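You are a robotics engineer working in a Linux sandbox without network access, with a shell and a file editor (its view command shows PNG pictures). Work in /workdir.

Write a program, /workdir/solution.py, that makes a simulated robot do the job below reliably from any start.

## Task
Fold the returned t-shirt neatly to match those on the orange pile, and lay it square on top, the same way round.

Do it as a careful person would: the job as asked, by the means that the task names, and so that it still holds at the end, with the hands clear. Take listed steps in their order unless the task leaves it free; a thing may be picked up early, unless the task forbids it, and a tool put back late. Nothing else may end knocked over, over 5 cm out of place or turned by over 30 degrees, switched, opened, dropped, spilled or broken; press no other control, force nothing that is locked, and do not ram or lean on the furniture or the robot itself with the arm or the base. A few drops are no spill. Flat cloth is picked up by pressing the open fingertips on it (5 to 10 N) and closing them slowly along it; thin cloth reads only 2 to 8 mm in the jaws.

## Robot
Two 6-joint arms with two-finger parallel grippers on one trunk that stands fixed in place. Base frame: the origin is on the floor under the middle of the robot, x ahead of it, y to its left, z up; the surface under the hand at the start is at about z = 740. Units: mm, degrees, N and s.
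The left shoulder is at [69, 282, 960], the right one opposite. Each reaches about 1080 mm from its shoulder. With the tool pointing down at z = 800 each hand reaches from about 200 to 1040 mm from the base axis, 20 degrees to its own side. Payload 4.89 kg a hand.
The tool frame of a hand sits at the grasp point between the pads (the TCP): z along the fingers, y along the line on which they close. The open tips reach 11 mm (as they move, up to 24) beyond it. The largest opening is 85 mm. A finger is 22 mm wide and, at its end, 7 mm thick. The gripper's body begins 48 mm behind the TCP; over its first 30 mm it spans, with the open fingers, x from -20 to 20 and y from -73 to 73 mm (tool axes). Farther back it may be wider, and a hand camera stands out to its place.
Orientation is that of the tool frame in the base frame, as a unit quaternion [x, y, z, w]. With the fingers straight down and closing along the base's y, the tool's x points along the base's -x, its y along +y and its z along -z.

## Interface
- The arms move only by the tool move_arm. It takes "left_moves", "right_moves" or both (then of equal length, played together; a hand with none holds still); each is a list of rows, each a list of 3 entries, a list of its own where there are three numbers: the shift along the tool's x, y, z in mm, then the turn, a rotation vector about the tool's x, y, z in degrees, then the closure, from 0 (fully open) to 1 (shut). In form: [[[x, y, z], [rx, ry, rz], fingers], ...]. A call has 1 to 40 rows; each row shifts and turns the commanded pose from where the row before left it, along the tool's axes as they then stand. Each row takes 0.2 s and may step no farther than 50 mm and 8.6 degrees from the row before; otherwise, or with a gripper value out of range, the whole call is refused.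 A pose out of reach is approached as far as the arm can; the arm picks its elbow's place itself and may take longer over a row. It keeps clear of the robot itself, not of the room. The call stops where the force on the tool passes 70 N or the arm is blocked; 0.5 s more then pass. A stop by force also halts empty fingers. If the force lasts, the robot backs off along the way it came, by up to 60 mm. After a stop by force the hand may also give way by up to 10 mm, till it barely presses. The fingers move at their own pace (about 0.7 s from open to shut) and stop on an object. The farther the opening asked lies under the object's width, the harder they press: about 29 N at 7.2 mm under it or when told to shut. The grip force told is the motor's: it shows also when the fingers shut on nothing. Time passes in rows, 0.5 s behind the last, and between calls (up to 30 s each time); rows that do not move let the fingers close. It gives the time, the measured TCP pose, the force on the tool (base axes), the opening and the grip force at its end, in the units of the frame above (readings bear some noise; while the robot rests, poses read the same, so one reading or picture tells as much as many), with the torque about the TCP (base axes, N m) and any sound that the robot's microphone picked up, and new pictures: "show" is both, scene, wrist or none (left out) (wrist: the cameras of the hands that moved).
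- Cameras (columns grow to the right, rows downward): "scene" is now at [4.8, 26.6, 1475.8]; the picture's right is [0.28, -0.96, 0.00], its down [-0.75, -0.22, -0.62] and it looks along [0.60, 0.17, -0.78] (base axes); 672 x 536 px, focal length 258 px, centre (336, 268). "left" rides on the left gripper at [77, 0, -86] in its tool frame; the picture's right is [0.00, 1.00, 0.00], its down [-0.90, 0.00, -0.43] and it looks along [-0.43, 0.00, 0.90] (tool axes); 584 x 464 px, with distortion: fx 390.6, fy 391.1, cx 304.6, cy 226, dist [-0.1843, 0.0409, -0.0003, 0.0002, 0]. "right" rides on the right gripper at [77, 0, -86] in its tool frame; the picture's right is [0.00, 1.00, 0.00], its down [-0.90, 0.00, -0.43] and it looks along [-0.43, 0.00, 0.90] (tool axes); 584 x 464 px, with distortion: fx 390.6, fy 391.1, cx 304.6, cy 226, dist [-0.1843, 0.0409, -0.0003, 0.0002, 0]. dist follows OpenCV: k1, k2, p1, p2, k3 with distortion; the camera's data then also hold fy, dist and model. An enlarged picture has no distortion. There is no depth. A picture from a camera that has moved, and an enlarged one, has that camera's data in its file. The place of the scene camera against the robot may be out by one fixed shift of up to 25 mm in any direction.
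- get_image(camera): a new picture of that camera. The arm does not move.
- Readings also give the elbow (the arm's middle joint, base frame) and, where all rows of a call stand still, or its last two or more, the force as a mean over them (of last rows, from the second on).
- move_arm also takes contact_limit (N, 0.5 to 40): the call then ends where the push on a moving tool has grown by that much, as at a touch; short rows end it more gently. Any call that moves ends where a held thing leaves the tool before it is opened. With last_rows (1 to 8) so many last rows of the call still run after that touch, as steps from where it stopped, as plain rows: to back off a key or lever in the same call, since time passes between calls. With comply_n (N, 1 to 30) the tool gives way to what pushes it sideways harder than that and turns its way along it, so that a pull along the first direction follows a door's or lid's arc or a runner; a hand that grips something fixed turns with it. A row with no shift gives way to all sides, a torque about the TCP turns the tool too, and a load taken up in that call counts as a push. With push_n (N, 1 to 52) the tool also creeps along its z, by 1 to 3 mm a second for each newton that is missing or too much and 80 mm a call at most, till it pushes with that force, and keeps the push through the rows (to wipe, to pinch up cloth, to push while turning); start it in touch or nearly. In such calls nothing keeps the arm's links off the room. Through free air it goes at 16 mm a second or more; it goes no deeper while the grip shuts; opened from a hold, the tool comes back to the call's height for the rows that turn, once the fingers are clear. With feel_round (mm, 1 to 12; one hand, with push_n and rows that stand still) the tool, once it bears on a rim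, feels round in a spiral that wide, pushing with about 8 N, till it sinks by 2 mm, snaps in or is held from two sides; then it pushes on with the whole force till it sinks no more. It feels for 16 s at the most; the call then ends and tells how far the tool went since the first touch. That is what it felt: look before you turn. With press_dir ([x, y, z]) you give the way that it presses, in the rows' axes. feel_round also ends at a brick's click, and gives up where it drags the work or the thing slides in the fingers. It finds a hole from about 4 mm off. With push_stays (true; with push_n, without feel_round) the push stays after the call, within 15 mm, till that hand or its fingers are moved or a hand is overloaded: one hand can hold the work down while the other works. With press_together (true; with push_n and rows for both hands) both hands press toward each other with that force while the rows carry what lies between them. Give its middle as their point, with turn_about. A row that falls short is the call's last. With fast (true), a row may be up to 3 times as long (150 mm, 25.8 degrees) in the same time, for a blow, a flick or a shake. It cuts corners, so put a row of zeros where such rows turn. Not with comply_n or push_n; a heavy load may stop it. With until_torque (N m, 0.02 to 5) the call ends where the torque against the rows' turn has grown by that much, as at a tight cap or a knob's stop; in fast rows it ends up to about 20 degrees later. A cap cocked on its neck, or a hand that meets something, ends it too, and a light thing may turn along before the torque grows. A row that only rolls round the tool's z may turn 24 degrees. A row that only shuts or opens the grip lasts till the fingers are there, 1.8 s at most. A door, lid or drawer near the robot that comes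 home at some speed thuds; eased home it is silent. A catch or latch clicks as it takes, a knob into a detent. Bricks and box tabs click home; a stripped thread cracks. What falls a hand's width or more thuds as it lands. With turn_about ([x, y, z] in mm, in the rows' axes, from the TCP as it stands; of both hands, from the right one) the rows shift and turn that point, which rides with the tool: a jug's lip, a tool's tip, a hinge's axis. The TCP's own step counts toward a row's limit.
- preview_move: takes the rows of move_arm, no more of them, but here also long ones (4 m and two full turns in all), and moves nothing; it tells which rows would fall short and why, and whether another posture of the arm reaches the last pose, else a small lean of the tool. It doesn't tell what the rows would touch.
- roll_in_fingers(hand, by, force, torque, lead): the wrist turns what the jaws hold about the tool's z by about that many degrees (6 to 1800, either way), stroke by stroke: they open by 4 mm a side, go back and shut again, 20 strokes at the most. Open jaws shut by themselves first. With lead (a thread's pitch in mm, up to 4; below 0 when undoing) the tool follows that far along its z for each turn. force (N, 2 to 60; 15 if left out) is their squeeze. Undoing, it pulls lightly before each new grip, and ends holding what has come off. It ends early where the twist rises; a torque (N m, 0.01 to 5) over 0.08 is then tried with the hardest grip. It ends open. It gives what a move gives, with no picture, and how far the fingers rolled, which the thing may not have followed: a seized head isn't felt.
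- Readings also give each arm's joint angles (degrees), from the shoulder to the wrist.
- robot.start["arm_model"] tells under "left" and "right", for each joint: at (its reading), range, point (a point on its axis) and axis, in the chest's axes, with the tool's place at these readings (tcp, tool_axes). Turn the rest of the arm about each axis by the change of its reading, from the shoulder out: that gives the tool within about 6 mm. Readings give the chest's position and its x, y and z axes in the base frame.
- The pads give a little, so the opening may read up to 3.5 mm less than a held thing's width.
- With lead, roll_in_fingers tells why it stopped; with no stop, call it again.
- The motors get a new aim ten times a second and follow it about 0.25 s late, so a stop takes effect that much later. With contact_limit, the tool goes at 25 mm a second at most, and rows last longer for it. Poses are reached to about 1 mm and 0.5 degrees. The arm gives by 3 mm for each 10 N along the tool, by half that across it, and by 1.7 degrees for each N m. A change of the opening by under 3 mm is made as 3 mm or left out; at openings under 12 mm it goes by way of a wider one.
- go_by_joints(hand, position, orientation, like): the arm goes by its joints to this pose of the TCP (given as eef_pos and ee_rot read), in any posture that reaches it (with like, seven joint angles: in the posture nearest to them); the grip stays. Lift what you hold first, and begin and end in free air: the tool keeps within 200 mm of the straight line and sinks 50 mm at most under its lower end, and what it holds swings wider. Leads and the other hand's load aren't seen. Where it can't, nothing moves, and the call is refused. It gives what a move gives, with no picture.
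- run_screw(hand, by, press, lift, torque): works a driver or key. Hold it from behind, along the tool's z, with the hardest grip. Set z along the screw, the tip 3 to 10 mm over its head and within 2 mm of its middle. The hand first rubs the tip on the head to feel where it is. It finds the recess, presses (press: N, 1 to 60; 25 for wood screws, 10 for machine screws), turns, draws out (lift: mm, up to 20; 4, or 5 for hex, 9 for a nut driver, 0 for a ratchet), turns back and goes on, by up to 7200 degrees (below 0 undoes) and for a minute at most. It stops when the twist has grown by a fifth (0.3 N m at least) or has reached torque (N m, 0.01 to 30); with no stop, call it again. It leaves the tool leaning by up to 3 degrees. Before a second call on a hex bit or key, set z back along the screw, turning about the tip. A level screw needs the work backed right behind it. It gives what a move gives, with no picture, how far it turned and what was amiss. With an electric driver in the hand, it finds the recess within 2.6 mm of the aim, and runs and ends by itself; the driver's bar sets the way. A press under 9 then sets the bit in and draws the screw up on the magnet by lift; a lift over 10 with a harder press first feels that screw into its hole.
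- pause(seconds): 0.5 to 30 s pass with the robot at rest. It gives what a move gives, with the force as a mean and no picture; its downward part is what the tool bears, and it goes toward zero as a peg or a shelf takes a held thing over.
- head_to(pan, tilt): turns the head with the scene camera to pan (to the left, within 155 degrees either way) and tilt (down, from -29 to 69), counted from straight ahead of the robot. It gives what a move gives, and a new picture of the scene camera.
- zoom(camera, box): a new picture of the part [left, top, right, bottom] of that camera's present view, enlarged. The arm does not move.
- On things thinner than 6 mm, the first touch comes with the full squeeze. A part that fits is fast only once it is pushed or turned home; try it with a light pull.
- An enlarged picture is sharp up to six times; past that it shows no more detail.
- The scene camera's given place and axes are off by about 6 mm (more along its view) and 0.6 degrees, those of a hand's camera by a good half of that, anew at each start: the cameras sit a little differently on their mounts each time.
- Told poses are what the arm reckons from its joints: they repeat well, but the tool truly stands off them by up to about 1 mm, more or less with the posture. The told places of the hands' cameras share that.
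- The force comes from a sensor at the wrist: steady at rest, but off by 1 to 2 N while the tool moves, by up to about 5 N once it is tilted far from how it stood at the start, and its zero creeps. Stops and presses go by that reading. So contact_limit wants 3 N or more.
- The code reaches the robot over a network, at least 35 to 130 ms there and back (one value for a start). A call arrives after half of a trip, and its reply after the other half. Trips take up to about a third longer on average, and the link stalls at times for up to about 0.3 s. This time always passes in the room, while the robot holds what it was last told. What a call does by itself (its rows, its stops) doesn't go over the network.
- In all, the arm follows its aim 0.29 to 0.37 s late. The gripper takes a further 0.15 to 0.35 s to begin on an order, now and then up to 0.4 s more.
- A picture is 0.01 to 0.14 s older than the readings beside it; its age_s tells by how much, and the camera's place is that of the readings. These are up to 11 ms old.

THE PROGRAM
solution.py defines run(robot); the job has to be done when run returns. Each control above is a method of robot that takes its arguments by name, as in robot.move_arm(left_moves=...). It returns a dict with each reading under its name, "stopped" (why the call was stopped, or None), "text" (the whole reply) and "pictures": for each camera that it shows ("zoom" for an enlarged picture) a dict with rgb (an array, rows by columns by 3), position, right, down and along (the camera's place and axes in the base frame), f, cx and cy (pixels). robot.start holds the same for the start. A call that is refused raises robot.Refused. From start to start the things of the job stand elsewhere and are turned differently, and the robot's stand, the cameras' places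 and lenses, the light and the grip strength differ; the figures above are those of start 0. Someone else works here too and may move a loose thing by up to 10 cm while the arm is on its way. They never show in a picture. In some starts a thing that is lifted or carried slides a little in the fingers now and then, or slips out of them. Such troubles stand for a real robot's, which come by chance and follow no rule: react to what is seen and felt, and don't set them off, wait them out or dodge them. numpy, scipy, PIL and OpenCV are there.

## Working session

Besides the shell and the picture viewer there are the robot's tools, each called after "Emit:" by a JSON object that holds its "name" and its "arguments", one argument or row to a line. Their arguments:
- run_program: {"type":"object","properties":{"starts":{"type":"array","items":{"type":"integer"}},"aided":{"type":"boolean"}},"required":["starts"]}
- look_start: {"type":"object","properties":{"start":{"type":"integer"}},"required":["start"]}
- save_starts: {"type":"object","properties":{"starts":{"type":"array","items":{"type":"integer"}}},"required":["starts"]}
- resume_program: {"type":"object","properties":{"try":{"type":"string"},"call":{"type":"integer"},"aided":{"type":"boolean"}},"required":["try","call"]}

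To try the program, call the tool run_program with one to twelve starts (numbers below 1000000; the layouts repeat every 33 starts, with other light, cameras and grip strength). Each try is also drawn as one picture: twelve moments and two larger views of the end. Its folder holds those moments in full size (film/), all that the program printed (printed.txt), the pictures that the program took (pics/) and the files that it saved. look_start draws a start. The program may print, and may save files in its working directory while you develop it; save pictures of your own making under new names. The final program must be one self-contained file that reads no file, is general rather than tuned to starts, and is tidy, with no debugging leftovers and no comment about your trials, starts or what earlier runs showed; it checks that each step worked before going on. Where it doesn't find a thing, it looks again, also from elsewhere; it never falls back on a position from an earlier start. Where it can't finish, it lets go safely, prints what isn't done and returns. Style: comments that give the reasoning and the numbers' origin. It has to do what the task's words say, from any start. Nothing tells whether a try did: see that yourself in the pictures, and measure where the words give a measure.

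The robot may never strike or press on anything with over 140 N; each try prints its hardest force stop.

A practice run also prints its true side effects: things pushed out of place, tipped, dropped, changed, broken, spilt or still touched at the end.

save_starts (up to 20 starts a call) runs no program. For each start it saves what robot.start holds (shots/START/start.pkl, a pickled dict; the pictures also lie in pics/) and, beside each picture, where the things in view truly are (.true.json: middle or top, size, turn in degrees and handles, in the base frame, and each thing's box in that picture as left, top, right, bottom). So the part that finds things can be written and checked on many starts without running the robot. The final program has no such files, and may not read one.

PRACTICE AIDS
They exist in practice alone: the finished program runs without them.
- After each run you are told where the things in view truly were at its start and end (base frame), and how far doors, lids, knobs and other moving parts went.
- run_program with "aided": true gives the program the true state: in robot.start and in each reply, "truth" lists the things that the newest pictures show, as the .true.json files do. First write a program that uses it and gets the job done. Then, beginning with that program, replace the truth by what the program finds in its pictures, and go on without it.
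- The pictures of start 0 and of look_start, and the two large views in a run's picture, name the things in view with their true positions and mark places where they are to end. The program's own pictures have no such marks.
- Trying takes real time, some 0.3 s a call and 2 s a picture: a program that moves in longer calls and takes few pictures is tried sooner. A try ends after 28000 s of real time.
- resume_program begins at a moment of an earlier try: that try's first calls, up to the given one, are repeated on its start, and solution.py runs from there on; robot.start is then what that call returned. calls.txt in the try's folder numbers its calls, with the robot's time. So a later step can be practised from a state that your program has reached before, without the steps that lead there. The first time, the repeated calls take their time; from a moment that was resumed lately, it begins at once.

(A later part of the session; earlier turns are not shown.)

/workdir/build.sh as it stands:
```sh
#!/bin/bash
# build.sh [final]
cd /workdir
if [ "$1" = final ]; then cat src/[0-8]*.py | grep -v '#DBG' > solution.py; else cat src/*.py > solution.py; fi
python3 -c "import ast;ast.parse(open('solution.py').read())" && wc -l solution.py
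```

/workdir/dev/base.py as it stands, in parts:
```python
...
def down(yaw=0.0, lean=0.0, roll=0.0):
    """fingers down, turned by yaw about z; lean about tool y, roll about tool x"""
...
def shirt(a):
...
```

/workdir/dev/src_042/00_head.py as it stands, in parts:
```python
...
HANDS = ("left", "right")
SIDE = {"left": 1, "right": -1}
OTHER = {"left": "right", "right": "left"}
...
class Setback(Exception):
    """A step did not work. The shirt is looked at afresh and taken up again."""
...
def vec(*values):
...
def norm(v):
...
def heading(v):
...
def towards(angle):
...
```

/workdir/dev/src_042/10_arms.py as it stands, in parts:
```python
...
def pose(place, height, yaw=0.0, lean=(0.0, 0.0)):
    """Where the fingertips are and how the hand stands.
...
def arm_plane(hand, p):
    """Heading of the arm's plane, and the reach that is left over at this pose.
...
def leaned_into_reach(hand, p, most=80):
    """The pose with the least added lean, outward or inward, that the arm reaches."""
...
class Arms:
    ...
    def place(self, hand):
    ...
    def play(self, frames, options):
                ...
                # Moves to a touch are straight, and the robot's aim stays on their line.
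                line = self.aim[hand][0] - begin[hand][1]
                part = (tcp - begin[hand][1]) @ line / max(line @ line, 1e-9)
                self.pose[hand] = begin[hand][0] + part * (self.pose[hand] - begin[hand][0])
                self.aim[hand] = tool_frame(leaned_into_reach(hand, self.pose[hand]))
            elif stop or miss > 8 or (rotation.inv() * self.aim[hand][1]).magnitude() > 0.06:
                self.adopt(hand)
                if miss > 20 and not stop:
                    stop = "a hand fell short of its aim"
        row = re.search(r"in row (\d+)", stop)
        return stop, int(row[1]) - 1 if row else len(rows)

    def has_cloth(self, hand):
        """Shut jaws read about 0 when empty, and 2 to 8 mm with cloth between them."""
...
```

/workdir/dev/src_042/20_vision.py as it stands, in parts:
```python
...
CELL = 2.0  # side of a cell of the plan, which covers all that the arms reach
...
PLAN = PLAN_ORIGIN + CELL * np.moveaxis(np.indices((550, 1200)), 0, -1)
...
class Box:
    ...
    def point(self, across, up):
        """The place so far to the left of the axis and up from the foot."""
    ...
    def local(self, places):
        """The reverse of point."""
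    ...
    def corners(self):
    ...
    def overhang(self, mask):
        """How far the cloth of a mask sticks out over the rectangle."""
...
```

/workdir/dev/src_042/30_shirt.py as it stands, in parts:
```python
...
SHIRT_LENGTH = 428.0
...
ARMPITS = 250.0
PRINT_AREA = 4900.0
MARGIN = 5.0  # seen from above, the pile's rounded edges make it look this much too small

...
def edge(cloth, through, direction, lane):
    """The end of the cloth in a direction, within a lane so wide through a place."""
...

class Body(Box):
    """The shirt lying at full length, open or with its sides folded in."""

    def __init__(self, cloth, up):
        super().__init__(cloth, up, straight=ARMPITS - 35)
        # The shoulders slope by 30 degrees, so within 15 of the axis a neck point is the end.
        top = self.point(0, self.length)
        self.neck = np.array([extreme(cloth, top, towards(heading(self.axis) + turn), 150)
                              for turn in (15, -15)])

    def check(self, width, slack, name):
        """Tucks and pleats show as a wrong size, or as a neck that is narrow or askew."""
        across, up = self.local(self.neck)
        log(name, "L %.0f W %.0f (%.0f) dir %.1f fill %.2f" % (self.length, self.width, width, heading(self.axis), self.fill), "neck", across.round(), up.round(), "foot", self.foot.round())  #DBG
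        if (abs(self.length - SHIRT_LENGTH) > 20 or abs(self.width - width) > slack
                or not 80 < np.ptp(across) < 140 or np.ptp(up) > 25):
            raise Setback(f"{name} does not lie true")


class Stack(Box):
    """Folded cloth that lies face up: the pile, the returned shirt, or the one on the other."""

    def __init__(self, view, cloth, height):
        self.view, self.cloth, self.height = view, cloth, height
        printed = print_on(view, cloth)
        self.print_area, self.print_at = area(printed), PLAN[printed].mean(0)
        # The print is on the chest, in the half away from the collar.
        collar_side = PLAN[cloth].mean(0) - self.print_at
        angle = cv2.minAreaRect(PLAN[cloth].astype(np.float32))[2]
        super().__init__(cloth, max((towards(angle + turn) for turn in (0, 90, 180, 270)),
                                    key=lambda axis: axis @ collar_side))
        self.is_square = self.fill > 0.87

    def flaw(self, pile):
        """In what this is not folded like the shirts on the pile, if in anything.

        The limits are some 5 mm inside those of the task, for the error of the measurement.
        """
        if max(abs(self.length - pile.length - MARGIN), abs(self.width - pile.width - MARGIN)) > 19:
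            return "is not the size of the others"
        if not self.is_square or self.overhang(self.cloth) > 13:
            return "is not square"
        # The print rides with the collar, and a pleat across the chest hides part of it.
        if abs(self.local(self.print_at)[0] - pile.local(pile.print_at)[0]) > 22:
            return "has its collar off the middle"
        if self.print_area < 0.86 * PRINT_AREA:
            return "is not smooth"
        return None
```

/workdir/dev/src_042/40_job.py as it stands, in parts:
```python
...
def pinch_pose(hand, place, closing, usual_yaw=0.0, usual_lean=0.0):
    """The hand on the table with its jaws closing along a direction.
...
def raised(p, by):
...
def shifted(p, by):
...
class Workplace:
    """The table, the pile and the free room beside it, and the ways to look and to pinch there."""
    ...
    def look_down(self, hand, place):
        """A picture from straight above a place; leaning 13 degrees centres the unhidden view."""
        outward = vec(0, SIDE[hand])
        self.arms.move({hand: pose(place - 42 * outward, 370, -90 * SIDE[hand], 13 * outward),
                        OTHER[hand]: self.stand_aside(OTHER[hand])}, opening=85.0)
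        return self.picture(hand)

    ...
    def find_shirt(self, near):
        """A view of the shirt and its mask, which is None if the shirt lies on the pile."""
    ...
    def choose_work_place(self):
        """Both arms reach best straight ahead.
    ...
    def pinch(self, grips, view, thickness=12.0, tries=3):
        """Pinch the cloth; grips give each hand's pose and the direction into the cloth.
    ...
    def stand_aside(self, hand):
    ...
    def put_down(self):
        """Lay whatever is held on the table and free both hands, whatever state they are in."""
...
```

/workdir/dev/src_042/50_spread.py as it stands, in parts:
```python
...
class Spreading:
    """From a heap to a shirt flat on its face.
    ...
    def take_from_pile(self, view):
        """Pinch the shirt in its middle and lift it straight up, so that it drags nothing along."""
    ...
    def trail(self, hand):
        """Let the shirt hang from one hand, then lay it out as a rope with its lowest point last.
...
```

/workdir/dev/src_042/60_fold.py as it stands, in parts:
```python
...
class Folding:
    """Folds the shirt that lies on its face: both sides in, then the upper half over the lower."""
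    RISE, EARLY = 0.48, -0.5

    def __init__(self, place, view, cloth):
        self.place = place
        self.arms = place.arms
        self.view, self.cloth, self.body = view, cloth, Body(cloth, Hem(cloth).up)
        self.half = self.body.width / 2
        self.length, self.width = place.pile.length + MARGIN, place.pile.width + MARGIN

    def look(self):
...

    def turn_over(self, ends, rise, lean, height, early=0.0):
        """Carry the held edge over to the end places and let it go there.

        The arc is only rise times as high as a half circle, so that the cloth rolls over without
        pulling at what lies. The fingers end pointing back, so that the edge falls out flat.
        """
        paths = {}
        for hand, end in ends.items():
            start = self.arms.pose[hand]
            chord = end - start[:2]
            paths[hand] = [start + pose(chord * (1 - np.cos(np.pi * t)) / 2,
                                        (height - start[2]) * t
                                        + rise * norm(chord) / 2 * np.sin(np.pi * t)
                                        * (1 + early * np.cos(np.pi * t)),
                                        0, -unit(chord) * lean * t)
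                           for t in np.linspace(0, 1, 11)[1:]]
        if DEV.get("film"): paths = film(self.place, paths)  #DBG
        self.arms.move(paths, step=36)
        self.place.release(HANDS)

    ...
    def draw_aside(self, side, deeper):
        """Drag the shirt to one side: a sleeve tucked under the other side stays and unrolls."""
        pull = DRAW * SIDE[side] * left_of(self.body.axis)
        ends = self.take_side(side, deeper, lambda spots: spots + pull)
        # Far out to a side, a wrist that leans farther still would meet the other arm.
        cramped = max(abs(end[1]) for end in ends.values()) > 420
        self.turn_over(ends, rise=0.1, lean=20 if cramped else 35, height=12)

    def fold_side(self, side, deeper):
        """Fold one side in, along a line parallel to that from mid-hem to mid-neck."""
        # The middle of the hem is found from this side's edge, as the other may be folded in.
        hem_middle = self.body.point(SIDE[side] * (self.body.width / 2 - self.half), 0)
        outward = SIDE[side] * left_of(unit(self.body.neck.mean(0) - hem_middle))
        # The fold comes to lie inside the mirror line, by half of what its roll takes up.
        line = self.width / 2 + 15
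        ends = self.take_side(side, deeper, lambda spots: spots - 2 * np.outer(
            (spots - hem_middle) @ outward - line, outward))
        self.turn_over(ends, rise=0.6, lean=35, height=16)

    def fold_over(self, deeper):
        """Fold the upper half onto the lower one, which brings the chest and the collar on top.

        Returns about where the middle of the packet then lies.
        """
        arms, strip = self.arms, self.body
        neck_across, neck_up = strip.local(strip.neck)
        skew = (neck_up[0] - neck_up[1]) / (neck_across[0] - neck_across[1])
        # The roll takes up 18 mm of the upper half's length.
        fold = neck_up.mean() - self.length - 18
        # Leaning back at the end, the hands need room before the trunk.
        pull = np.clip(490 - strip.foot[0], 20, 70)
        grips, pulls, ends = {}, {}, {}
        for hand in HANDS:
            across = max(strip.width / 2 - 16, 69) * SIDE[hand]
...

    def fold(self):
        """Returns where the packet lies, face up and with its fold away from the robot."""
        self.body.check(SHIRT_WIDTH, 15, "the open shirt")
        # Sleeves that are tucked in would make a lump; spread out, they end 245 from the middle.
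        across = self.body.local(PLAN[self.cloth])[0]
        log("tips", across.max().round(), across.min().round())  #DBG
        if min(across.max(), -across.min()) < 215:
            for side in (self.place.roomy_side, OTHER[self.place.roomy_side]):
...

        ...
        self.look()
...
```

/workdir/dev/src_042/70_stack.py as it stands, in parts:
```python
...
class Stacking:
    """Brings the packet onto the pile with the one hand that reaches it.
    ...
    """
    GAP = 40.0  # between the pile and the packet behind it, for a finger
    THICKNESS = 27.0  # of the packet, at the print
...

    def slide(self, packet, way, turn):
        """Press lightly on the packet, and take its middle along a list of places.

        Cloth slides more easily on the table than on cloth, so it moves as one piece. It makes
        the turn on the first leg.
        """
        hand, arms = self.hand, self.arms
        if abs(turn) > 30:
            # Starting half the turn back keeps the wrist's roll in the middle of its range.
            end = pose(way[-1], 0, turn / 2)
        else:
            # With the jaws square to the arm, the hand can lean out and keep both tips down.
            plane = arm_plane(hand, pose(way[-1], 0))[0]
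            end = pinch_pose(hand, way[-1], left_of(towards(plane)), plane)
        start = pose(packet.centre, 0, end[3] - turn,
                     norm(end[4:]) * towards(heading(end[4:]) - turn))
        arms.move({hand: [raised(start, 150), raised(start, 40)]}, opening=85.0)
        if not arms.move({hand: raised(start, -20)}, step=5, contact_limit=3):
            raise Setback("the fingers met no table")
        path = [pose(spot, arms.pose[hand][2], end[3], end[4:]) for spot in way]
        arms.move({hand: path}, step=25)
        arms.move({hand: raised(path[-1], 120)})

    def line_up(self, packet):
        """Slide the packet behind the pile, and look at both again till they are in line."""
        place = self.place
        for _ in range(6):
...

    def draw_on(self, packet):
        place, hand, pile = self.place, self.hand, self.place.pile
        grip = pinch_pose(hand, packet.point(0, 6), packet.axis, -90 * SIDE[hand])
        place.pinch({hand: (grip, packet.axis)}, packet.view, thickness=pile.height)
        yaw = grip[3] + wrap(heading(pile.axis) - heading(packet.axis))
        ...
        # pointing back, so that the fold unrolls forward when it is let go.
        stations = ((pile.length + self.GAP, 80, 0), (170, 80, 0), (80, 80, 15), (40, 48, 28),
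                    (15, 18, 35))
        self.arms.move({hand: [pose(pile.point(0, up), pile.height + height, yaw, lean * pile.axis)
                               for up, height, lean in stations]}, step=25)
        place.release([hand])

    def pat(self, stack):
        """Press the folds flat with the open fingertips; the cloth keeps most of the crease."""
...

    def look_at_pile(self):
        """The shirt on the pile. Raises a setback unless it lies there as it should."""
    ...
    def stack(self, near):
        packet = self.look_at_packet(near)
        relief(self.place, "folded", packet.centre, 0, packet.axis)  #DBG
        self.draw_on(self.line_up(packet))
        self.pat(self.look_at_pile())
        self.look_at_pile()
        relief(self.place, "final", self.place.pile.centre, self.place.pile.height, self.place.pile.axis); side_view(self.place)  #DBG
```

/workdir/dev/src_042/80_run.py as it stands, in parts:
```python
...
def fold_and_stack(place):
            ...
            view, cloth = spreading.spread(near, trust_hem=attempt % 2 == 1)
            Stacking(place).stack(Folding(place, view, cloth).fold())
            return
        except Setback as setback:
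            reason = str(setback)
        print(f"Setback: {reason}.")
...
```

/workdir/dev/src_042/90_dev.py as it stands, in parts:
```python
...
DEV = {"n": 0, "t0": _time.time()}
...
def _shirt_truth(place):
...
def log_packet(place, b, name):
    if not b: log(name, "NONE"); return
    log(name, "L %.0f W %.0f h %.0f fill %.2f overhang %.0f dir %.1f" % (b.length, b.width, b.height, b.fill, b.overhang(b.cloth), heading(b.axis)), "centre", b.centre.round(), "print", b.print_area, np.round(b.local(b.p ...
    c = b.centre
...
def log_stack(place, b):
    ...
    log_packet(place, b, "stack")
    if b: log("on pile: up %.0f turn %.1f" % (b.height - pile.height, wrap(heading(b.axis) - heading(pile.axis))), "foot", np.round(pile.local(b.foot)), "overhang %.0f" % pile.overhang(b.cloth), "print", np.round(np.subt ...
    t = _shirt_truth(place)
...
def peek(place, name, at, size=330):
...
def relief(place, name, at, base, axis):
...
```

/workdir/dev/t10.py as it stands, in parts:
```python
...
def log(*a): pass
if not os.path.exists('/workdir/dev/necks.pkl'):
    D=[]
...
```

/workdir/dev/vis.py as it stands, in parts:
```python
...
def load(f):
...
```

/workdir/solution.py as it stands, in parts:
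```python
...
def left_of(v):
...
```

```bash
cd /workdir; python3 - <<'E'
import pickle,numpy as np
D=pickle.load(open('dev/necks.pkl','rb'))
S=[d for d in D if d['kind']=='body' and d['W']<215]
print('old up - true',np.mean([d['old'][1].mean()-d['true'][1] for d in S]))
import re
def sub(f,a,b):
    s=open(f).read(); assert s.count(a)==1,(f,a,s.count(a)); open(f,'w').write(s.replace(a,b))
# arms
sub('src/10_arms.py','''                    stop = "a hand fell short of its aim"
''','''                    stop = "a hand fell short of its aim"
            elif self.pose[hand][2] > 150:
                # Each touch leaves the robot's aim about 1 mm off ours; free air shows by how much.
                self.aim[hand] = tcp, self.aim[hand][1]
''')
# shirt
s=open('src/30_shirt.py').read()
a=s.index('class Body(Box):'); 
s=s[:a]+'''class Neckline:
    """The collar end of an outline, matched with that of the open shirt.

    There the neck's two points are 102 apart, with a dip of 11 between them, and the shoulders
    slope by 1 in 2. The misfit is up to 3 mm on a collar that lies as it should.
    """

    def __init__(self, box, cloth):
        across, up = box.local(PLAN[cloth])
        lanes, span = np.arange(-129, 130, 3.0), np.arange(-72, 73, 3.0)
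        outline = [up[abs(across - lane) < CELL].max(initial=0) for lane in lanes]
        shape = np.where(abs(span) < 51, 11 * ((span / 51) ** 2 - 1), (51 - abs(span)) / 2)
        fits = []
        for middle in range(-55, 56):
            rest = np.interp(middle + span, lanes, outline) - shape
            slope, top = np.polyfit(span, rest, 1)
            fits.append((np.mean(abs(rest - slope * span - top)), middle, top, slope))
        self.misfit, self.across, self.up, self.slope = min(fits)
        self.middle = box.point(self.across, self.up)


class Body(Box):
    """The shirt lying at full length, open or with its sides folded in."""

    def __init__(self, cloth, up):
        super().__init__(cloth, up, straight=ARMPITS - 35)
        self.neck = Neckline(self, cloth)

    def check(self, width, slack, name):
        """Tucks and pleats show as a wrong size, or as a neck that is out of shape or askew."""
        log(name, "L %.0f W %.0f (%.0f) dir %.1f fill %.2f" % (self.length, self.width, width, heading(self.axis), self.fill), "neck %.0f %.0f slope %.2f misfit %.1f" % (self.neck.across, self.neck.up, self.neck.slope, self.neck.misfit), "foot", self.foot.round())  #DBG
        if (abs(self.length - SHIRT_LENGTH) > 22 or abs(self.width - width) > slack
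                or self.neck.misfit > 5 or abs(self.neck.slope) > 0.25):
            raise Setback(f"{name} does not lie true")


'''+s[s.index('class Stack(Box):'):]
open('src/30_shirt.py','w').write(s)
sub('src/30_shirt.py','MARGIN = 5.0','MARGIN = 6.0')
sub('src/30_shirt.py','''        self.is_square = self.fill > 0.87
''','''        self.is_square = self.fill > 0.87
        self.neck = Neckline(self, cloth)
''')
sub('src/30_shirt.py','''        # The print rides with the collar, and a pleat across the chest hides part of it.
        if abs(self.local(self.print_at)[0] - pile.local(pile.print_at)[0]) > 22:
            return "has its collar off the middle"
        if self.print_area < 0.86 * PRINT_AREA:
''','''        if abs(self.neck.across) > 24:
            return "has its collar off the middle"
        # A pleat across the chest hides part of the print.
        if self.print_area < 0.8 * pile.print_area:
''')
# job
sub('src/40_job.py','''        self.arms.move({hand: pose(place - 42 * outward, 370, -90 * SIDE[hand], 13 * outward),
                        OTHER[hand]: self.stand_aside(OTHER[hand])}, opening=85.0)
''','''        p = pose(place - 42 * outward, 370, -90 * SIDE[hand], 13 * outward)
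        # A slight lean gains 40 mm of reach; what is farther still is seen from short of it.
        plane, spare = arm_plane(hand, p)
        p = shifted(p, min(spare + 40, 0) * towards(plane))
        self.arms.move({hand: p, OTHER[hand]: self.stand_aside(OTHER[hand])}, opening=85.0)
''')
# fold
sub('src/60_fold.py','''        # Far out to a side, a wrist that leans farther still would meet the other arm.
        cramped = max(abs(end[1]) for end in ends.values()) > 420
        self.turn_over(ends, rise=0.1, lean=20 if cramped else 35, height=12)
''','''        # Out to one side, a wrist that leaned much farther would meet the other arm.
        self.turn_over(ends, rise=0.1, lean=20, height=12)
''')
sub('src/60_fold.py','self.body.neck.mean(0) - hem_middle','self.body.neck.middle - hem_middle')
sub('src/60_fold.py','self.width / 2 + 15','self.width / 2 + 18')
s=open('src/60_fold.py').read()
a=s.index('        neck_across, neck_up = strip.local'); b=s.index('    def fold(self):')
s=s[:a]+'''        # The roll takes up 24 mm of the upper half's length.
        fold = strip.neck.up - self.length - 24
        # Leaning back at the end, the hands need room before the trunk.
        pull = np.clip(490 - strip.foot[0], 20, 70)
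        # Where the neck lies off the middle, the shoulders do so by about half as much.
        sway = strip.neck.across
        grips, ends = {}, {}
        for hand in HANDS:
            across = max(strip.width / 2 - 18, 69) * SIDE[hand]
            shoulder = edge(self.cloth, strip.point(across + sway / 2, strip.length), strip.axis, 18)
            up = strip.local(shoulder)[1] - 13 - deeper
            # So close together, the hands lean apart to leave room for their wrists.
            grips[hand] = pinch_pose(hand, strip.point(across + sway / 2, up), strip.axis,
                                     -90 * SIDE[hand], -12 * SIDE[hand]), -strip.axis
            # The roll and the cloth gathered in the jaws take up 44 mm of the mirrored length.
            ends[hand] = strip.point(across - sway / 3 + 2 * SIDE[hand], pull + 2 * fold - up + 44)
        self.place.pinch(grips, self.view, thickness=25, tries=1)
        arms.move({hand: raised(shifted(arms.pose[hand], pull * strip.axis), 12) for hand in HANDS},
                  step=25)
        # Low at first, the fold closes on the sleeves before they drop; higher toward the end,
        # the upper half does not rub the lower one along.
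        self.turn_over(ends, rise=0.48, lean=40, height=26, late=0.5)
        return strip.point(0, pull + fold - self.length / 2)

'''+s[b:]
s=s.replace('    RISE, EARLY = 0.48, -0.5\n','').replace('early=0.0','late=0.0').replace('(1 + early * np.cos(np.pi * t))','(1 - late * np.cos(np.pi * t))')
open('src/60_fold.py','w').write(s)
# stack
sub('src/70_stack.py','GAP = 40.0  # between the pile and the packet behind it, for a finger','GAP = 62.0  # behind the pile: 37 for an open finger, and the lower shirts stick out by up to 22')
sub('src/70_stack.py','''        grip = pinch_pose(hand, packet.point(0, 6), packet.axis, -90 * SIDE[hand])
''','''        grip = pinch_pose(hand, packet.point(2, 6), packet.axis, self.easy_yaw())
''')
sub('src/70_stack.py','''    def draw_on(self, packet):
''','''    def easy_yaw(self):
        """The yaw at which the wrist, over the pile, is in the middle of its roll."""
        return arm_plane(self.hand, pose(self.place.pile.centre, 0))[0]

    def draw_on(self, packet):
''')
sub('src/70_stack.py','''        self.arms.move({hand: [pose(pile.point(0, up), pile.height + height, yaw, lean * pile.axis)
                               for up, height, lean in stations]}, step=25)
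''','''        path = [pose(pile.point(2, up), pile.height + height, yaw, lean * pile.axis)
                for up, height, lean in stations]
        if DEV.get("film"): path = draw_film(place, path)  #DBG
        self.arms.move({hand: path}, step=25)
''')
sub('src/70_stack.py','((pile.length + self.GAP, 80, 0), (170, 80, 0)','((pile.length + self.GAP - 20, 80, 0), (170, 80, 0)')
s=open('src/70_stack.py').read()
a=s.index('    def pat(self'); b=s.index('    def look_at_pile')
s=s[:a]+'''    def pat(self):
        """Press the folds flat with the open fingertips; the cloth keeps most of the crease."""
        hand, pile = self.hand, self.place.pile
        rim = pile.width / 2 - 10
        # The tips are 85 mm apart and 22 wide. The lines run from the fold to the shoulders, and
        # in the middle up to the collar.
        spots = [(across, up) for across, top in ((-50, 155), (50, 155), (-20, 131), (20, 131),
                                                  (-rim, 155), (rim, 155))
                 for up in range(58, top, 24)] + [(0, 58)]
        path = []
        for spot in spots:
            p = pinch_pose(hand, pile.point(*spot), pile.axis, self.easy_yaw())
            # Open tips end 11 mm short of shut ones: just the thickness of the pressed packet.
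            path += [raised(p, pile.height + height) for height in (40, -2, -2, 40)]
        self.arms.move({hand: raised(path[0], 60)}, opening=85.0)
        self.arms.move({hand: path + [raised(path[-1], 60)]}, step=25)

'''+s[b:]
s=s.replace('''        self.pat(self.look_at_pile())
''','''        self.look_at_pile()
        self.pat()
''').replace('''        relief(self.place, "folded", packet.centre, 0, packet.axis)  #DBG
''','')
open('src/70_stack.py','w').write(s)
sub('src/80_run.py','''.fold())
            return
''','''.fold())
            if DEV.get("retake"): retake(place)  #DBG
            return
''')
sub('src/90_dev.py','''"flaw", b.flaw(place.pile))''','''"ratio %.2f neck %.0f misfit %.1f slope %.2f" % (b.print_area / place.pile.print_area, b.neck.across, b.neck.misfit, b.neck.slope), "flaw", b.flaw(place.pile))''')
sub('src/90_dev.py','''"overhang %.0f" % pile.overhang(b.cloth),''','''"overhang %.0f neck %.0f" % (pile.overhang(b.cloth), pile.local(b.neck.middle)[0]),''')
open('src/90_dev.py','a').write('''def draw_film(place, path):
    pile = place.pile
    for i, p in enumerate(path[:-1]):
        place.arms.move({place.carrier: p}, step=25)
        peek(place, "d%d" % i, pile.point(0, pile.length), 480)
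        t = _shirt_truth(place)
        if t: log("draw", i, "hem", np.round(np.transpose(pile.local(np.array(t["own_corners"])[:2, :2]))).tolist(), "neck", np.round(pile.local(np.array(t["neck"][:2]))), "centre", np.round(pile.local(np.array(t["centre"][:2]))))
    return path[-1:]
def retake(place):
    s = Spreading(place); place.put_down()
    try:
        view, cloth = place.find_shirt(place.centre)
        log("retake: on pile", cloth is None)
        hand = s.take_from_pile(view); peek(place, "retaken", place.pile.centre, 700)
        s.trail(hand)
    except Setback as e: log("RETAKE SETBACK", e)
''')
E
cat > src/95_opt.py <<'E'
OPTIONS = {"from": "042", "lenient": True, "film": True, "retake": True, "ATTEMPTS": 2}
def resumed(place):
    pass
E
./build.sh
cat > dev/t11.py <<'E'
exec(open('/workdir/dev/lib.py').read())
def log(*a): pass
def log_call(*a): pass
lay=pickle.load(open('/workdir/dev/lay.pkl','rb'))
lay.update({15:[412,1112,880,-320,854,467,179],16:[262,960,450,-750,555,-369,-28],13:[410,1110,400,-800,695,-473,5],18:[410,1110,300,-900,675,-618,-13],29:[410,1110,300,-900,641,-667,-27],99:[514,1210,358,-840,845,-700,0],98:[514,1210,358,-840,800,-750,-30]})
class FB(Stack):
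    def __init__(s,c,ang,L,W,h=42):
        s.axis=towards(ang); s.length=L; s.width=W; s.foot=np.array(c,float)-s.axis*L/2; s.centre=np.array(c,float); s.height=h; s.view=None
class FR:
    def head_to(s,**k): pass
class FA:
    def __init__(s): s.pose={}; s.log=[]; s.reading={}
    def move(s,paths,**k):
        for h,ps in paths.items():
            for p in np.atleast_2d(ps):
                q=leaned_into_reach(h,p); s.pose[h]=p
                if h==s.h: s.log.append((int(norm(q[4:]-p[4:])),int(norm(q[4:])),int(q[3]-arm_plane(h,q)[0])))
        return True
for s,(near,far,l,r,px,py,pa) in sorted(lay.items()):
    pl=Workplace.__new__(Workplace); pl.robot=FR(); pl.near,pl.far=near,far; pl.ends={'left':l,'right':r}; pl.front=max(near,390.)
    pl.pile=FB((px,py),pa,218,180); pl.carrier='left' if py>0 else 'right'; pl.choose_work_place()
    pl.arms=FA(); pl.arms.h=pl.carrier; pl.picture=lambda h:None; pl.release=lambda h:None
    pl.pinch=lambda g,*a,**k:pl.arms.move({h:[raised(p,100),p] for h,(p,_) in g.items()})
    st=Stacking(pl); pile=pl.pile; behind=pile.point(0,pile.length+st.GAP+112); pk=FB(behind,pa,224,184); out=[]
    c=pk.corners(); out.append('over %d'%max(c[:,0].max()-far,near-c[:,0].min(),c[:,1].max()-l,r-c[:,1].min()))
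    for name,f in (('slide',lambda:st.slide(FB((pl.front+250,(py+pl.middle)/2),pa+4,224,184),[behind+250*SIDE[OTHER[pl.carrier]]*vec(0,1),behind],-4)),('look',lambda:[pl.look_down(pl.carrier,behind+(x,0)) for x in (-70,70)]),('draw',lambda:st.draw_on(pk)),('pat',st.pat)):
        pl.arms.log=[]
        try: f(); a=np.array(pl.arms.log); out.append('%s add %d lean %d roll %d..%d'%(name,a[:,0].max(),a[:,1].max(),a[:,2].min(),a[:,2].max()))
        except Setback as e: out.append(name+' FAIL')
    print(s,behind.round(),' | '.join(out))
E
python3 dev/t11.py
```

```text
old up - true 3.509494397218006
1521 solution.py
0 [ 944. -291.] over 19 | slide add 11 lean 11 roll -15..0 | look add 12 lean 17 roll 83..84 | draw add 0 lean 35 roll -54..-22 | pat add 0 lean 0 roll -53..-36
1 [1120. -533.] over 38 | slide FAIL | look add 14 lean 21 roll 97..98 | draw add 9 lean 35 roll -70..-43 | pat add 0 lean 0 roll -63..-49
2 [1056. -523.] over -38 | slide add 2 lean 23 roll -15..0 | look add 14 lean 20 roll 97..98 | draw add 0 lean 35 roll -64..-43 | pat add 0 lean 0 roll -65..-50
3 [ 874. -895.] over -10 | slide add 0 lean 9 roll -14..0 | look add 12 lean 21 roll 120..125 | draw add 0 lean 35 roll -58..-32 | pat add 0 lean 0 roll -58..-42
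4 [ 993. -486.] over 25 | slide add 2 lean 8 roll -15..0 | look add 12 lean 19 roll 95..96 | draw add 0 lean 35 roll -50..-20 | pat add 0 lean 0 roll -48..-33
7 [ 938. -304.] over 20 | slide add 8 lean 8 roll -15..0 | look add 13 lean 17 roll 84..85 | draw add 0 lean 35 roll -56..-26 | pat add 0 lean 0 roll -56..-39
9 [ 833. -766.] over -35 | slide add 0 lean 0 roll -16..0 | look add 10 lean 20 roll 114..119 | draw add 0 lean 35 roll -23..11 | pat add 0 lean 0 roll -14..-4
10 [ 864. -779.] over -29 | slide add 0 lean 0 roll -22..0 | look add 12 lean 21 roll 114..119 | draw add 0 lean 35 roll -78..-63 | pat add 0 lean 0 roll -82..-64
11 [1037. -432.] over -28 | slide add 7 lean 22 roll -15..0 | look add 13 lean 19 roll 92..92 | draw add 0 lean 35 roll -48..-20 | pat add 0 lean 0 roll -46..-32
12 [459. 505.] over 8 | slide add 0 lean 0 roll 0..35 | look add 0 lean 13 roll -111..-104 | draw add 10 lean 28 roll 75..82 | pat add 0 lean 0 roll 71..86
13 [ 977. -448.] over -13 | slide add 5 lean 6 roll -15..0 | look add 13 lean 18 roll 93..94 | draw add 0 lean 35 roll -73..-54 | pat add 0 lean 0 roll -76..-59
14 [ 994. -549.] over -20 | slide add 2 lean 9 roll -15..0 | look add 13 lean 19 roll 99..100 | draw add 0 lean 35 roll -36..-5 | pat add 0 lean 0 roll -31..-19
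15 [571. 472.] over -45 | slide add 0 lean 0 roll 0..31 | look add 0 lean 13 roll -101..-98 | draw add 31 lean 14 roll 72..79 | pat add 0 lean 0 roll 69..82
16 [ 805. -502.] over -13 | slide add 0 lean 0 roll -24..0 | look add 2 lean 13 roll 98..99 | draw add 0 lean 35 roll 55..76 | pat add 0 lean 0 roll 60..82
17 [ 801. -544.] over -66 | slide add 0 lean 0 roll -19..0 | look add 1 lean 13 roll 101..103 | draw add 0 lean 35 roll -33..10 | pat add 0 lean 0 roll -25..-10
18 [ 951. -682.] over -29 | slide add 1 lean 6 roll -19..0 | look add 13 lean 20 roll 107..110 | draw add 0 lean 35 roll -77..-63 | pat add 0 lean 0 roll -80..-64
19 [ 743. -792.] over -5 | slide add 0 lean 0 roll -29..0 | look add 0 lean 13 roll 119..125 | draw add 8 lean 27 roll -81..-70 | pat add 0 lean 0 roll -87..-66
22 [ 946. -692.] over -87 | slide add 0 lean 5 roll -15..0 | look add 13 lean 21 roll 108..111 | draw add 0 lean 35 roll -71..-51 | pat add 0 lean 0 roll -73..-56
24 [ 818. -426.] over -102 | slide add 0 lean 0 roll -18..0 | look add 5 lean 14 roll 92..93 | draw add 0 lean 34 roll -57..-12 | pat add 0 lean 0 roll -56..-34
27 [ 828. -586.] over -91 | slide add 0 lean 0 roll -18..0 | look add 6 lean 15 roll 103..106 | draw add 0 lean 35 roll -37..3 | pat add 0 lean 0 roll -31..-16
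29 [ 893. -795.] over 28 | slide add 2 lean 2 roll -24..0 | look add 12 lean 21 roll 115..119 | draw add 0 lean 35 roll -83..-76 | pat add 0 lean 0 roll -89..-73
30 [ 931. -451.] over -110 | slide add 0 lean 0 roll -16..0 | look add 12 lean 18 roll 93..94 | draw add 0 lean 35 roll -71..-49 | pat add 0 lean 0 roll -74..-56
98 [1045. -892.] over 187 | slide FAIL | look add 15 lean 23 roll 116..119 | draw FAIL | pat add 0 lean 0 roll -92..-80
99 [1128. -700.] over 30 | slide FAIL | look add 14 lean 22 roll 105..107 | draw FAIL | pat add 0 lean 0 roll -67..-54
```

```bash
cd /workdir; python3 - <<'E'
def sub(f,a,b):
    s=open(f).read(); assert s.count(a)==1,(f,a,s.count(a)); open(f,'w').write(s.replace(a,b))
f='src/70_stack.py'
sub(f,'GAP = 62.0  # behind the pile: 37 for an open finger, and the lower shirts stick out by up to 22','GAP = 52.0  # behind the pile: 24 for an open finger, and the lower shirts stick out by up to 22')
sub(f,'packet.point(2, 6)','packet.point(2, 9)')
sub(f,'(40, 48, 28),\n                    (15, 18, 35))','(42, 48, 28),\n                    (17, 18, 35))')
sub(f,'((pile.length + self.GAP - 20, 80, 0)','((pile.length + self.GAP - 10, 80, 0)')
s=open(f).read()
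a=s.index('    def slide('); b=s.index('    def line_up')
s=s[:a]+'''    def slide(self, packet, way, turn):
        """Press lightly on the packet, and take its middle along a list of places.

        Cloth slides more easily on the table than on cloth, so it moves as one piece. It makes
        the turn on the first leg.
        """
        hand, arms = self.hand, self.arms
        # The fingers stand a little toward the fold, which spares reach behind a far pile.
        way = np.array(way) - 22 * self.place.pile.axis
        if abs(turn) > 30:
            # Starting half the turn back keeps the wrist's roll in the middle of its range.
            end = pose(way[-1], 0, turn / 2)
        else:
            # With the jaws square to the arm, the hand can lean out and keep both tips down.
            plane = arm_plane(hand, pose(way[-1], 0))[0]
            end = pinch_pose(hand, way[-1], left_of(towards(plane)), plane)
        start = pose(packet.centre - 22 * packet.axis, 0, end[3] - turn,
                     norm(end[4:]) * towards(heading(end[4:]) - turn))
        arms.move({hand: [raised(start, 150), raised(start, 40)]}, opening=85.0)
        if not arms.move({hand: raised(start, -20)}, step=5, contact_limit=3):
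            raise Setback("the fingers met no table")
        path = [pose(spot, arms.pose[hand][2], end[3], end[4:]) for spot in way]
        arms.move({hand: path}, step=25)
        arms.move({hand: raised(path[-1], 120)})

'''+s[b:]
open(f,'w').write(s)
E
./build.sh; python3 dev/t11.py | grep -E "^(0|1|2|4|11|29) "; python3 -m pyflakes solution.py 2>/dev/null | head; cat > dev/logs.sh <<'E'
#!/bin/bash
cd /workdir
for d in $(ls -d runs/$1_start* | awk -F start '{print $2, $0}' | sort -n | cut -d' ' -f2); do echo "== $d $(tail -1 $d/calls_log.txt | cut -c1-18)"; 
awk '/^packet L/{if(!p)print;p=1;next} /^the second/{p=0;print;next} /^(stack L|on pile|truth|draw|retake|RETAKE|STOP|SHORT|SETBACK|MISSED)/{print} /^off/{o=$0} /^view.*stack/{if(o)print o;o=""}' $d/log.txt | sed 's/\.0\b//g; s/ centre \[[^]]*\] print [0-9]* \[[^]]*\]//; s/flaw None//' | cut -c1-150; done
E
chmod +x dev/logs.sh
```

```text
1523 solution.py
0 [ 936. -296.] over 11 | slide add 3 lean 3 roll -16..0 | look add 13 lean 17 roll 83..84 | draw add 0 lean 35 roll -53..-23 | pat add 0 lean 0 roll -53..-36
1 [1111. -535.] over 28 | slide add 4 lean 35 roll -15..0 | look add 14 lean 21 roll 97..98 | draw add 9 lean 35 roll -69..-43 | pat add 0 lean 0 roll -63..-49
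2 [1046. -524.] over -48 | slide add 1 lean 15 roll -15..0 | look add 14 lean 20 roll 97..98 | draw add 0 lean 35 roll -64..-43 | pat add 0 lean 0 roll -65..-50
4 [ 983. -490.] over 16 | slide add 1 lean 1 roll -15..0 | look add 13 lean 19 roll 95..96 | draw add 0 lean 35 roll -49..-20 | pat add 0 lean 0 roll -48..-33
11 [1028. -437.] over -37 | slide add 7 lean 14 roll -15..0 | look add 14 lean 19 roll 92..93 | draw add 0 lean 35 roll -48..-21 | pat add 0 lean 0 roll -46..-32
29 [ 884. -791.] over 23 | slide add 0 lean 0 roll -25..0 | look add 12 lean 21 roll 115..119 | draw add 0 lean 35 roll -83..-76 | pat add 0 lean 0 roll -89..-73
```

```bash
cd /workdir; ls; wc -l src/*; cat build.sh; cat src/95_opt.py; cat src/00_head.py src/10_arms.py
```

```text
build.sh
dev
out
pics
runs
shots
solution.py
src
start0
   57 src/00_head.py
  194 src/10_arms.py
  160 src/20_vision.py
  128 src/30_shirt.py
  297 src/40_job.py
  200 src/50_spread.py
  140 src/60_fold.py
  134 src/70_stack.py
   51 src/80_run.py
  159 src/90_dev.py
    3 src/95_opt.py
 1523 total
#!/bin/bash
# build.sh [final]
cd /workdir
if [ "$1" = final ]; then cat src/[0-8]*.py | grep -v '#DBG' > solution.py; else cat src/*.py > solution.py; fi
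python3 -c "import ast;ast.parse(open('solution.py').read())" && wc -l solution.py
OPTIONS = {"from": "042", "lenient": True, "film": True, "retake": True, "ATTEMPTS": 2}
def resumed(place):
    pass
"""Fold the returned t-shirt and lay it on the pile.

Units are mm, degrees and N. Places are (x, y) in the base frame; heights count from the table.
"""
import re
from contextlib import suppress

import cv2
import numpy as np
from scipy import ndimage
from scipy.spatial.transform import Rotation

HANDS = ("left", "right")
SIDE = {"left": 1, "right": -1}
OTHER = {"left": "right", "right": "left"}
TABLE_Z = 740.0


class Setback(Exception):
    """A step did not work. The shirt is looked at afresh and taken up again."""


class Missed(Setback):
    """A pinch came up empty, or the cloth was no longer where it had been seen."""


class GiveUp(Exception):
    """The job cannot be finished."""


def vec(*values):
    return np.array(values, float)


def norm(v):
    return float(np.linalg.norm(v))


def unit(v):
    return np.asarray(v, float) / max(norm(v), 1e-9)


def heading(v):
    return float(np.degrees(np.arctan2(v[1], v[0])))


def towards(angle):
    return vec(np.cos(np.radians(angle)), np.sin(np.radians(angle)))


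def left_of(v):
    return vec(-v[1], v[0])


def wrap(angle):
    return (angle + 180) % 360 - 180


# ---------------------------------------------------------------- arms

TIP = 22.0  # nearly shut fingertips reach this far beyond the TCP
FINGERS_DOWN = Rotation.from_quat([0, 1, 0, 0])
TOUCHED = "as much as was asked"  # how move_arm words its reasons for a stop
SHIFTED = "left the tool"


def pose(place, height, yaw=0.0, lean=(0.0, 0.0)):
    """Where the fingertips are and how the hand stands.

    At yaw 0 the jaws close along y and the camera is on the robot's side. The lean is the
    level direction in which the fingers point, as long as their angle from the vertical.
    """
    return vec(place[0], place[1], height, yaw, lean[0], lean[1])


def tool_frame(p):
    """TCP and tool rotation of a pose."""
    rotation = Rotation.from_rotvec([p[5], -p[4], 0], degrees=True)
    rotation = rotation * Rotation.from_euler("z", p[3], degrees=True) * FINGERS_DOWN
    return vec(p[0], p[1], TABLE_Z + p[2]) - rotation.apply([0, 0, TIP]), rotation


def wrist_of(hand, p):
    """The wrist, 242 behind the TCP, as seen from the shoulder, and the fingers' direction.

    These lengths and those in arm_plane are from robot.start["arm_model"].
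    """
    tcp, rotation = tool_frame(p)
    fingers = rotation.apply([0, 0, 1])
    return tcp - 242 * fingers - vec(60, 420 * SIDE[hand], 960), fingers


def arm_plane(hand, p):
    """Heading of the arm's plane, and the reach that is left over at this pose.

    Upper arm and forearm are 817 long together; the wrist's offsets are 133.3 and 99.7.
    """
    wrist, fingers = wrist_of(hand, p)
    angle = heading(wrist) + SIDE[hand] * np.degrees(np.arcsin(min(1.0, 133.3 / norm(wrist[:2]))))
    normal = np.append(-left_of(towards(angle)), 0)
    forearm_end = wrist - 99.7 * unit(np.cross(normal, fingers))
    return angle, 817 - norm(forearm_end - normal * (forearm_end @ normal))


def in_reach(hand, p):
    """Not too far, with a little to spare, and not so near that the arm meets its own shoulder."""
    return arm_plane(hand, p)[1] >= 10 and norm(wrist_of(hand, p)[0][:2]) >= 285


def leaned_into_reach(hand, p, most=80):
    """The pose with the least added lean, outward or inward, that the arm reaches."""
    if in_reach(hand, p):
        return p
    plane, spare = arm_plane(hand, p)
    way = towards(plane) if spare < 10 else -unit(wrist_of(hand, p)[0][:2])
    for angle in range(1, most + 1):
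        leaned = p + pose((0, 0), 0, 0, angle * way)
        if in_reach(hand, leaned):
            return leaned
    raise Setback("a place is out of reach")


class Arms:
    """Moves the hands through absolute poses, which move_arm wants as relative rows."""

    def __init__(self, robot):
        self.robot = robot
        self.reading = robot.start
        self.opening = {hand: 85.0 for hand in HANDS}
        self.holding = set()
        self.pose = {}  # as wished, before any lean that the reach adds
        self.aim = {}   # as last commanded
        for hand in HANDS:
            self.adopt(hand)

    def measured(self, hand):
        return (vec(*self.reading[hand + "_eef_pos"]),
                Rotation.from_quat(self.reading[hand + "_ee_rot"]))

    def adopt(self, hand):
        """Go on from where the hand really is, as the robot does after a move that fell short."""
        tcp, rotation = self.aim[hand] = self.measured(hand)
        fingers = rotation.apply([0, 0, 1])
        lean = unit(fingers[:2]) * np.degrees(np.arccos(np.clip(-fingers[2], -1, 1)))
        upright = Rotation.from_rotvec([-lean[1], lean[0], 0], degrees=True) * rotation
        tip = tcp + TIP * fingers
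        self.pose[hand] = pose(tip, tip[2] - TABLE_Z, 0, lean)
        plane = arm_plane(hand, self.pose[hand])[0]
        self.pose[hand][3] = plane + wrap(heading(upright.apply([0, 1, 0])) - 90 - plane)

    def place(self, hand):
        return self.pose[hand][:2].copy()

    def at_height(self, hand, height):
        p = self.pose[hand].copy()
        p[2] = height
        return p

    def rows_along(self, paths, step):
        """Cut the hands' paths into equally many frames, none too far from the one before."""
        frames = {hand: [] for hand in paths}
        begin = {hand: self.pose[hand] for hand in paths}
        for i in range(max(map(len, paths.values()))):
            end = {hand: path[min(i, len(path) - 1)] for hand, path in paths.items()}
            count, excess = 0, 1.0
            while excess >= 1:
                count = max(count + 1, int(count * excess))
                if count > 200:
                    raise Setback("the arm finds no smooth way")
                part, excess = {}, 0.0
                for hand in paths:
                    wishes = np.linspace(begin[hand], end[hand], count + 1)[1:]
                    part[hand] = [(p, *tool_frame(leaned_into_reach(hand, p))) for p in wishes]
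                    tcp, rotation = frames[hand][-1][1:] if frames[hand] else self.aim[hand]
                    for _, next_tcp, next_rotation in part[hand]:
                        turn = np.degrees((rotation.inv() * next_rotation).magnitude())
                        excess = max(excess, norm(next_tcp - tcp) / step, turn / 8.4)
                        tcp, rotation = next_tcp, next_rotation
            for hand in paths:
                frames[hand] += part[hand]
            begin = end
        return frames

    def move(self, paths, step=48, rest=0, opening=None, **options):
        """Play a pose, or a list of poses, for each hand named. Tells whether a touch ended it.

        step is the longest row in mm, so it sets the speed; rest adds rows that stand still.
        """
        paths = {hand: np.atleast_2d(path) for hand, path in paths.items()}
        if opening is not None:
            self.opening.update(dict.fromkeys(paths, opening))
            self.holding -= set(paths)
        for _ in range(12):
            frames = {hand: rows + rows[-1:] * rest
                      for hand, rows in self.rows_along(paths, step).items()}
            stop, done = self.play({hand: rows[:40] for hand, rows in frames.items()}, options)
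            for hand in sorted(self.holding):
                if not self.has_cloth(hand):
                    self.holding.discard(hand)
                    raise Setback(f"the {hand} hand lost the cloth")
            if TOUCHED in stop:
                return True
            # Cloth that only shifts in the jaws also ends a call; then the move goes on.
            if stop and SHIFTED not in stop:
                raise Setback(f"a move was cut short: {stop}")
            paths = {hand: [wish for wish, _, _ in rows[done:]] for hand, rows in frames.items()}
            if not any(paths.values()):
                return False
        raise Setback("a move does not come to its end")

    def play(self, frames, options):
        """One call of move_arm. Returns why it stopped, if it did, and how many rows it finished."""
        begin = {hand: (self.pose[hand], self.aim[hand][0]) for hand in frames}
        moves = {}
        for hand in frames:
            rows = moves[hand + "_moves"] = []
            for self.pose[hand], tcp, rotation in frames[hand]:
                last_tcp, back = self.aim[hand][0], self.aim[hand][1].inv()
                rows.append([back.apply(tcp - last_tcp).tolist(),
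                             (back * rotation).as_rotvec(degrees=True).tolist(),
                             1 - self.opening[hand] / 85])
                self.aim[hand] = tcp, rotation
        try:
            self.reading = self.robot.move_arm(**moves, **options)
            stop = self.reading["stopped"] or ""
        except self.robot.Refused as refusal:
            stop = f"it was refused ({refusal})"
        log_call(self, frames, stop)  #DBG
        for hand in frames:
            tcp, rotation = self.measured(hand)
            miss = norm(tcp - self.aim[hand][0])
            if TOUCHED in stop:
                # Moves to a touch are straight, and the robot's aim stays on their line.
                line = self.aim[hand][0] - begin[hand][1]
                part = (tcp - begin[hand][1]) @ line / max(line @ line, 1e-9)
                self.pose[hand] = begin[hand][0] + part * (self.pose[hand] - begin[hand][0])
                self.aim[hand] = tool_frame(leaned_into_reach(hand, self.pose[hand]))
            elif stop or miss > 8 or (rotation.inv() * self.aim[hand][1]).magnitude() > 0.06:
                self.adopt(hand)
                if miss > 20 and not stop:
                    stop = "a hand fell short of its aim"
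            elif self.pose[hand][2] > 150:
                # Each touch leaves the robot's aim about 1 mm off ours; free air shows by how much.
                self.aim[hand] = tcp, self.aim[hand][1]
        row = re.search(r"in row (\d+)", stop)
        return stop, int(row[1]) - 1 if row else len(rows)

    def has_cloth(self, hand):
        """Shut jaws read about 0 when empty, and 2 to 8 mm with cloth between them."""
        return self.reading[hand + "_opening"] > 0.9
```

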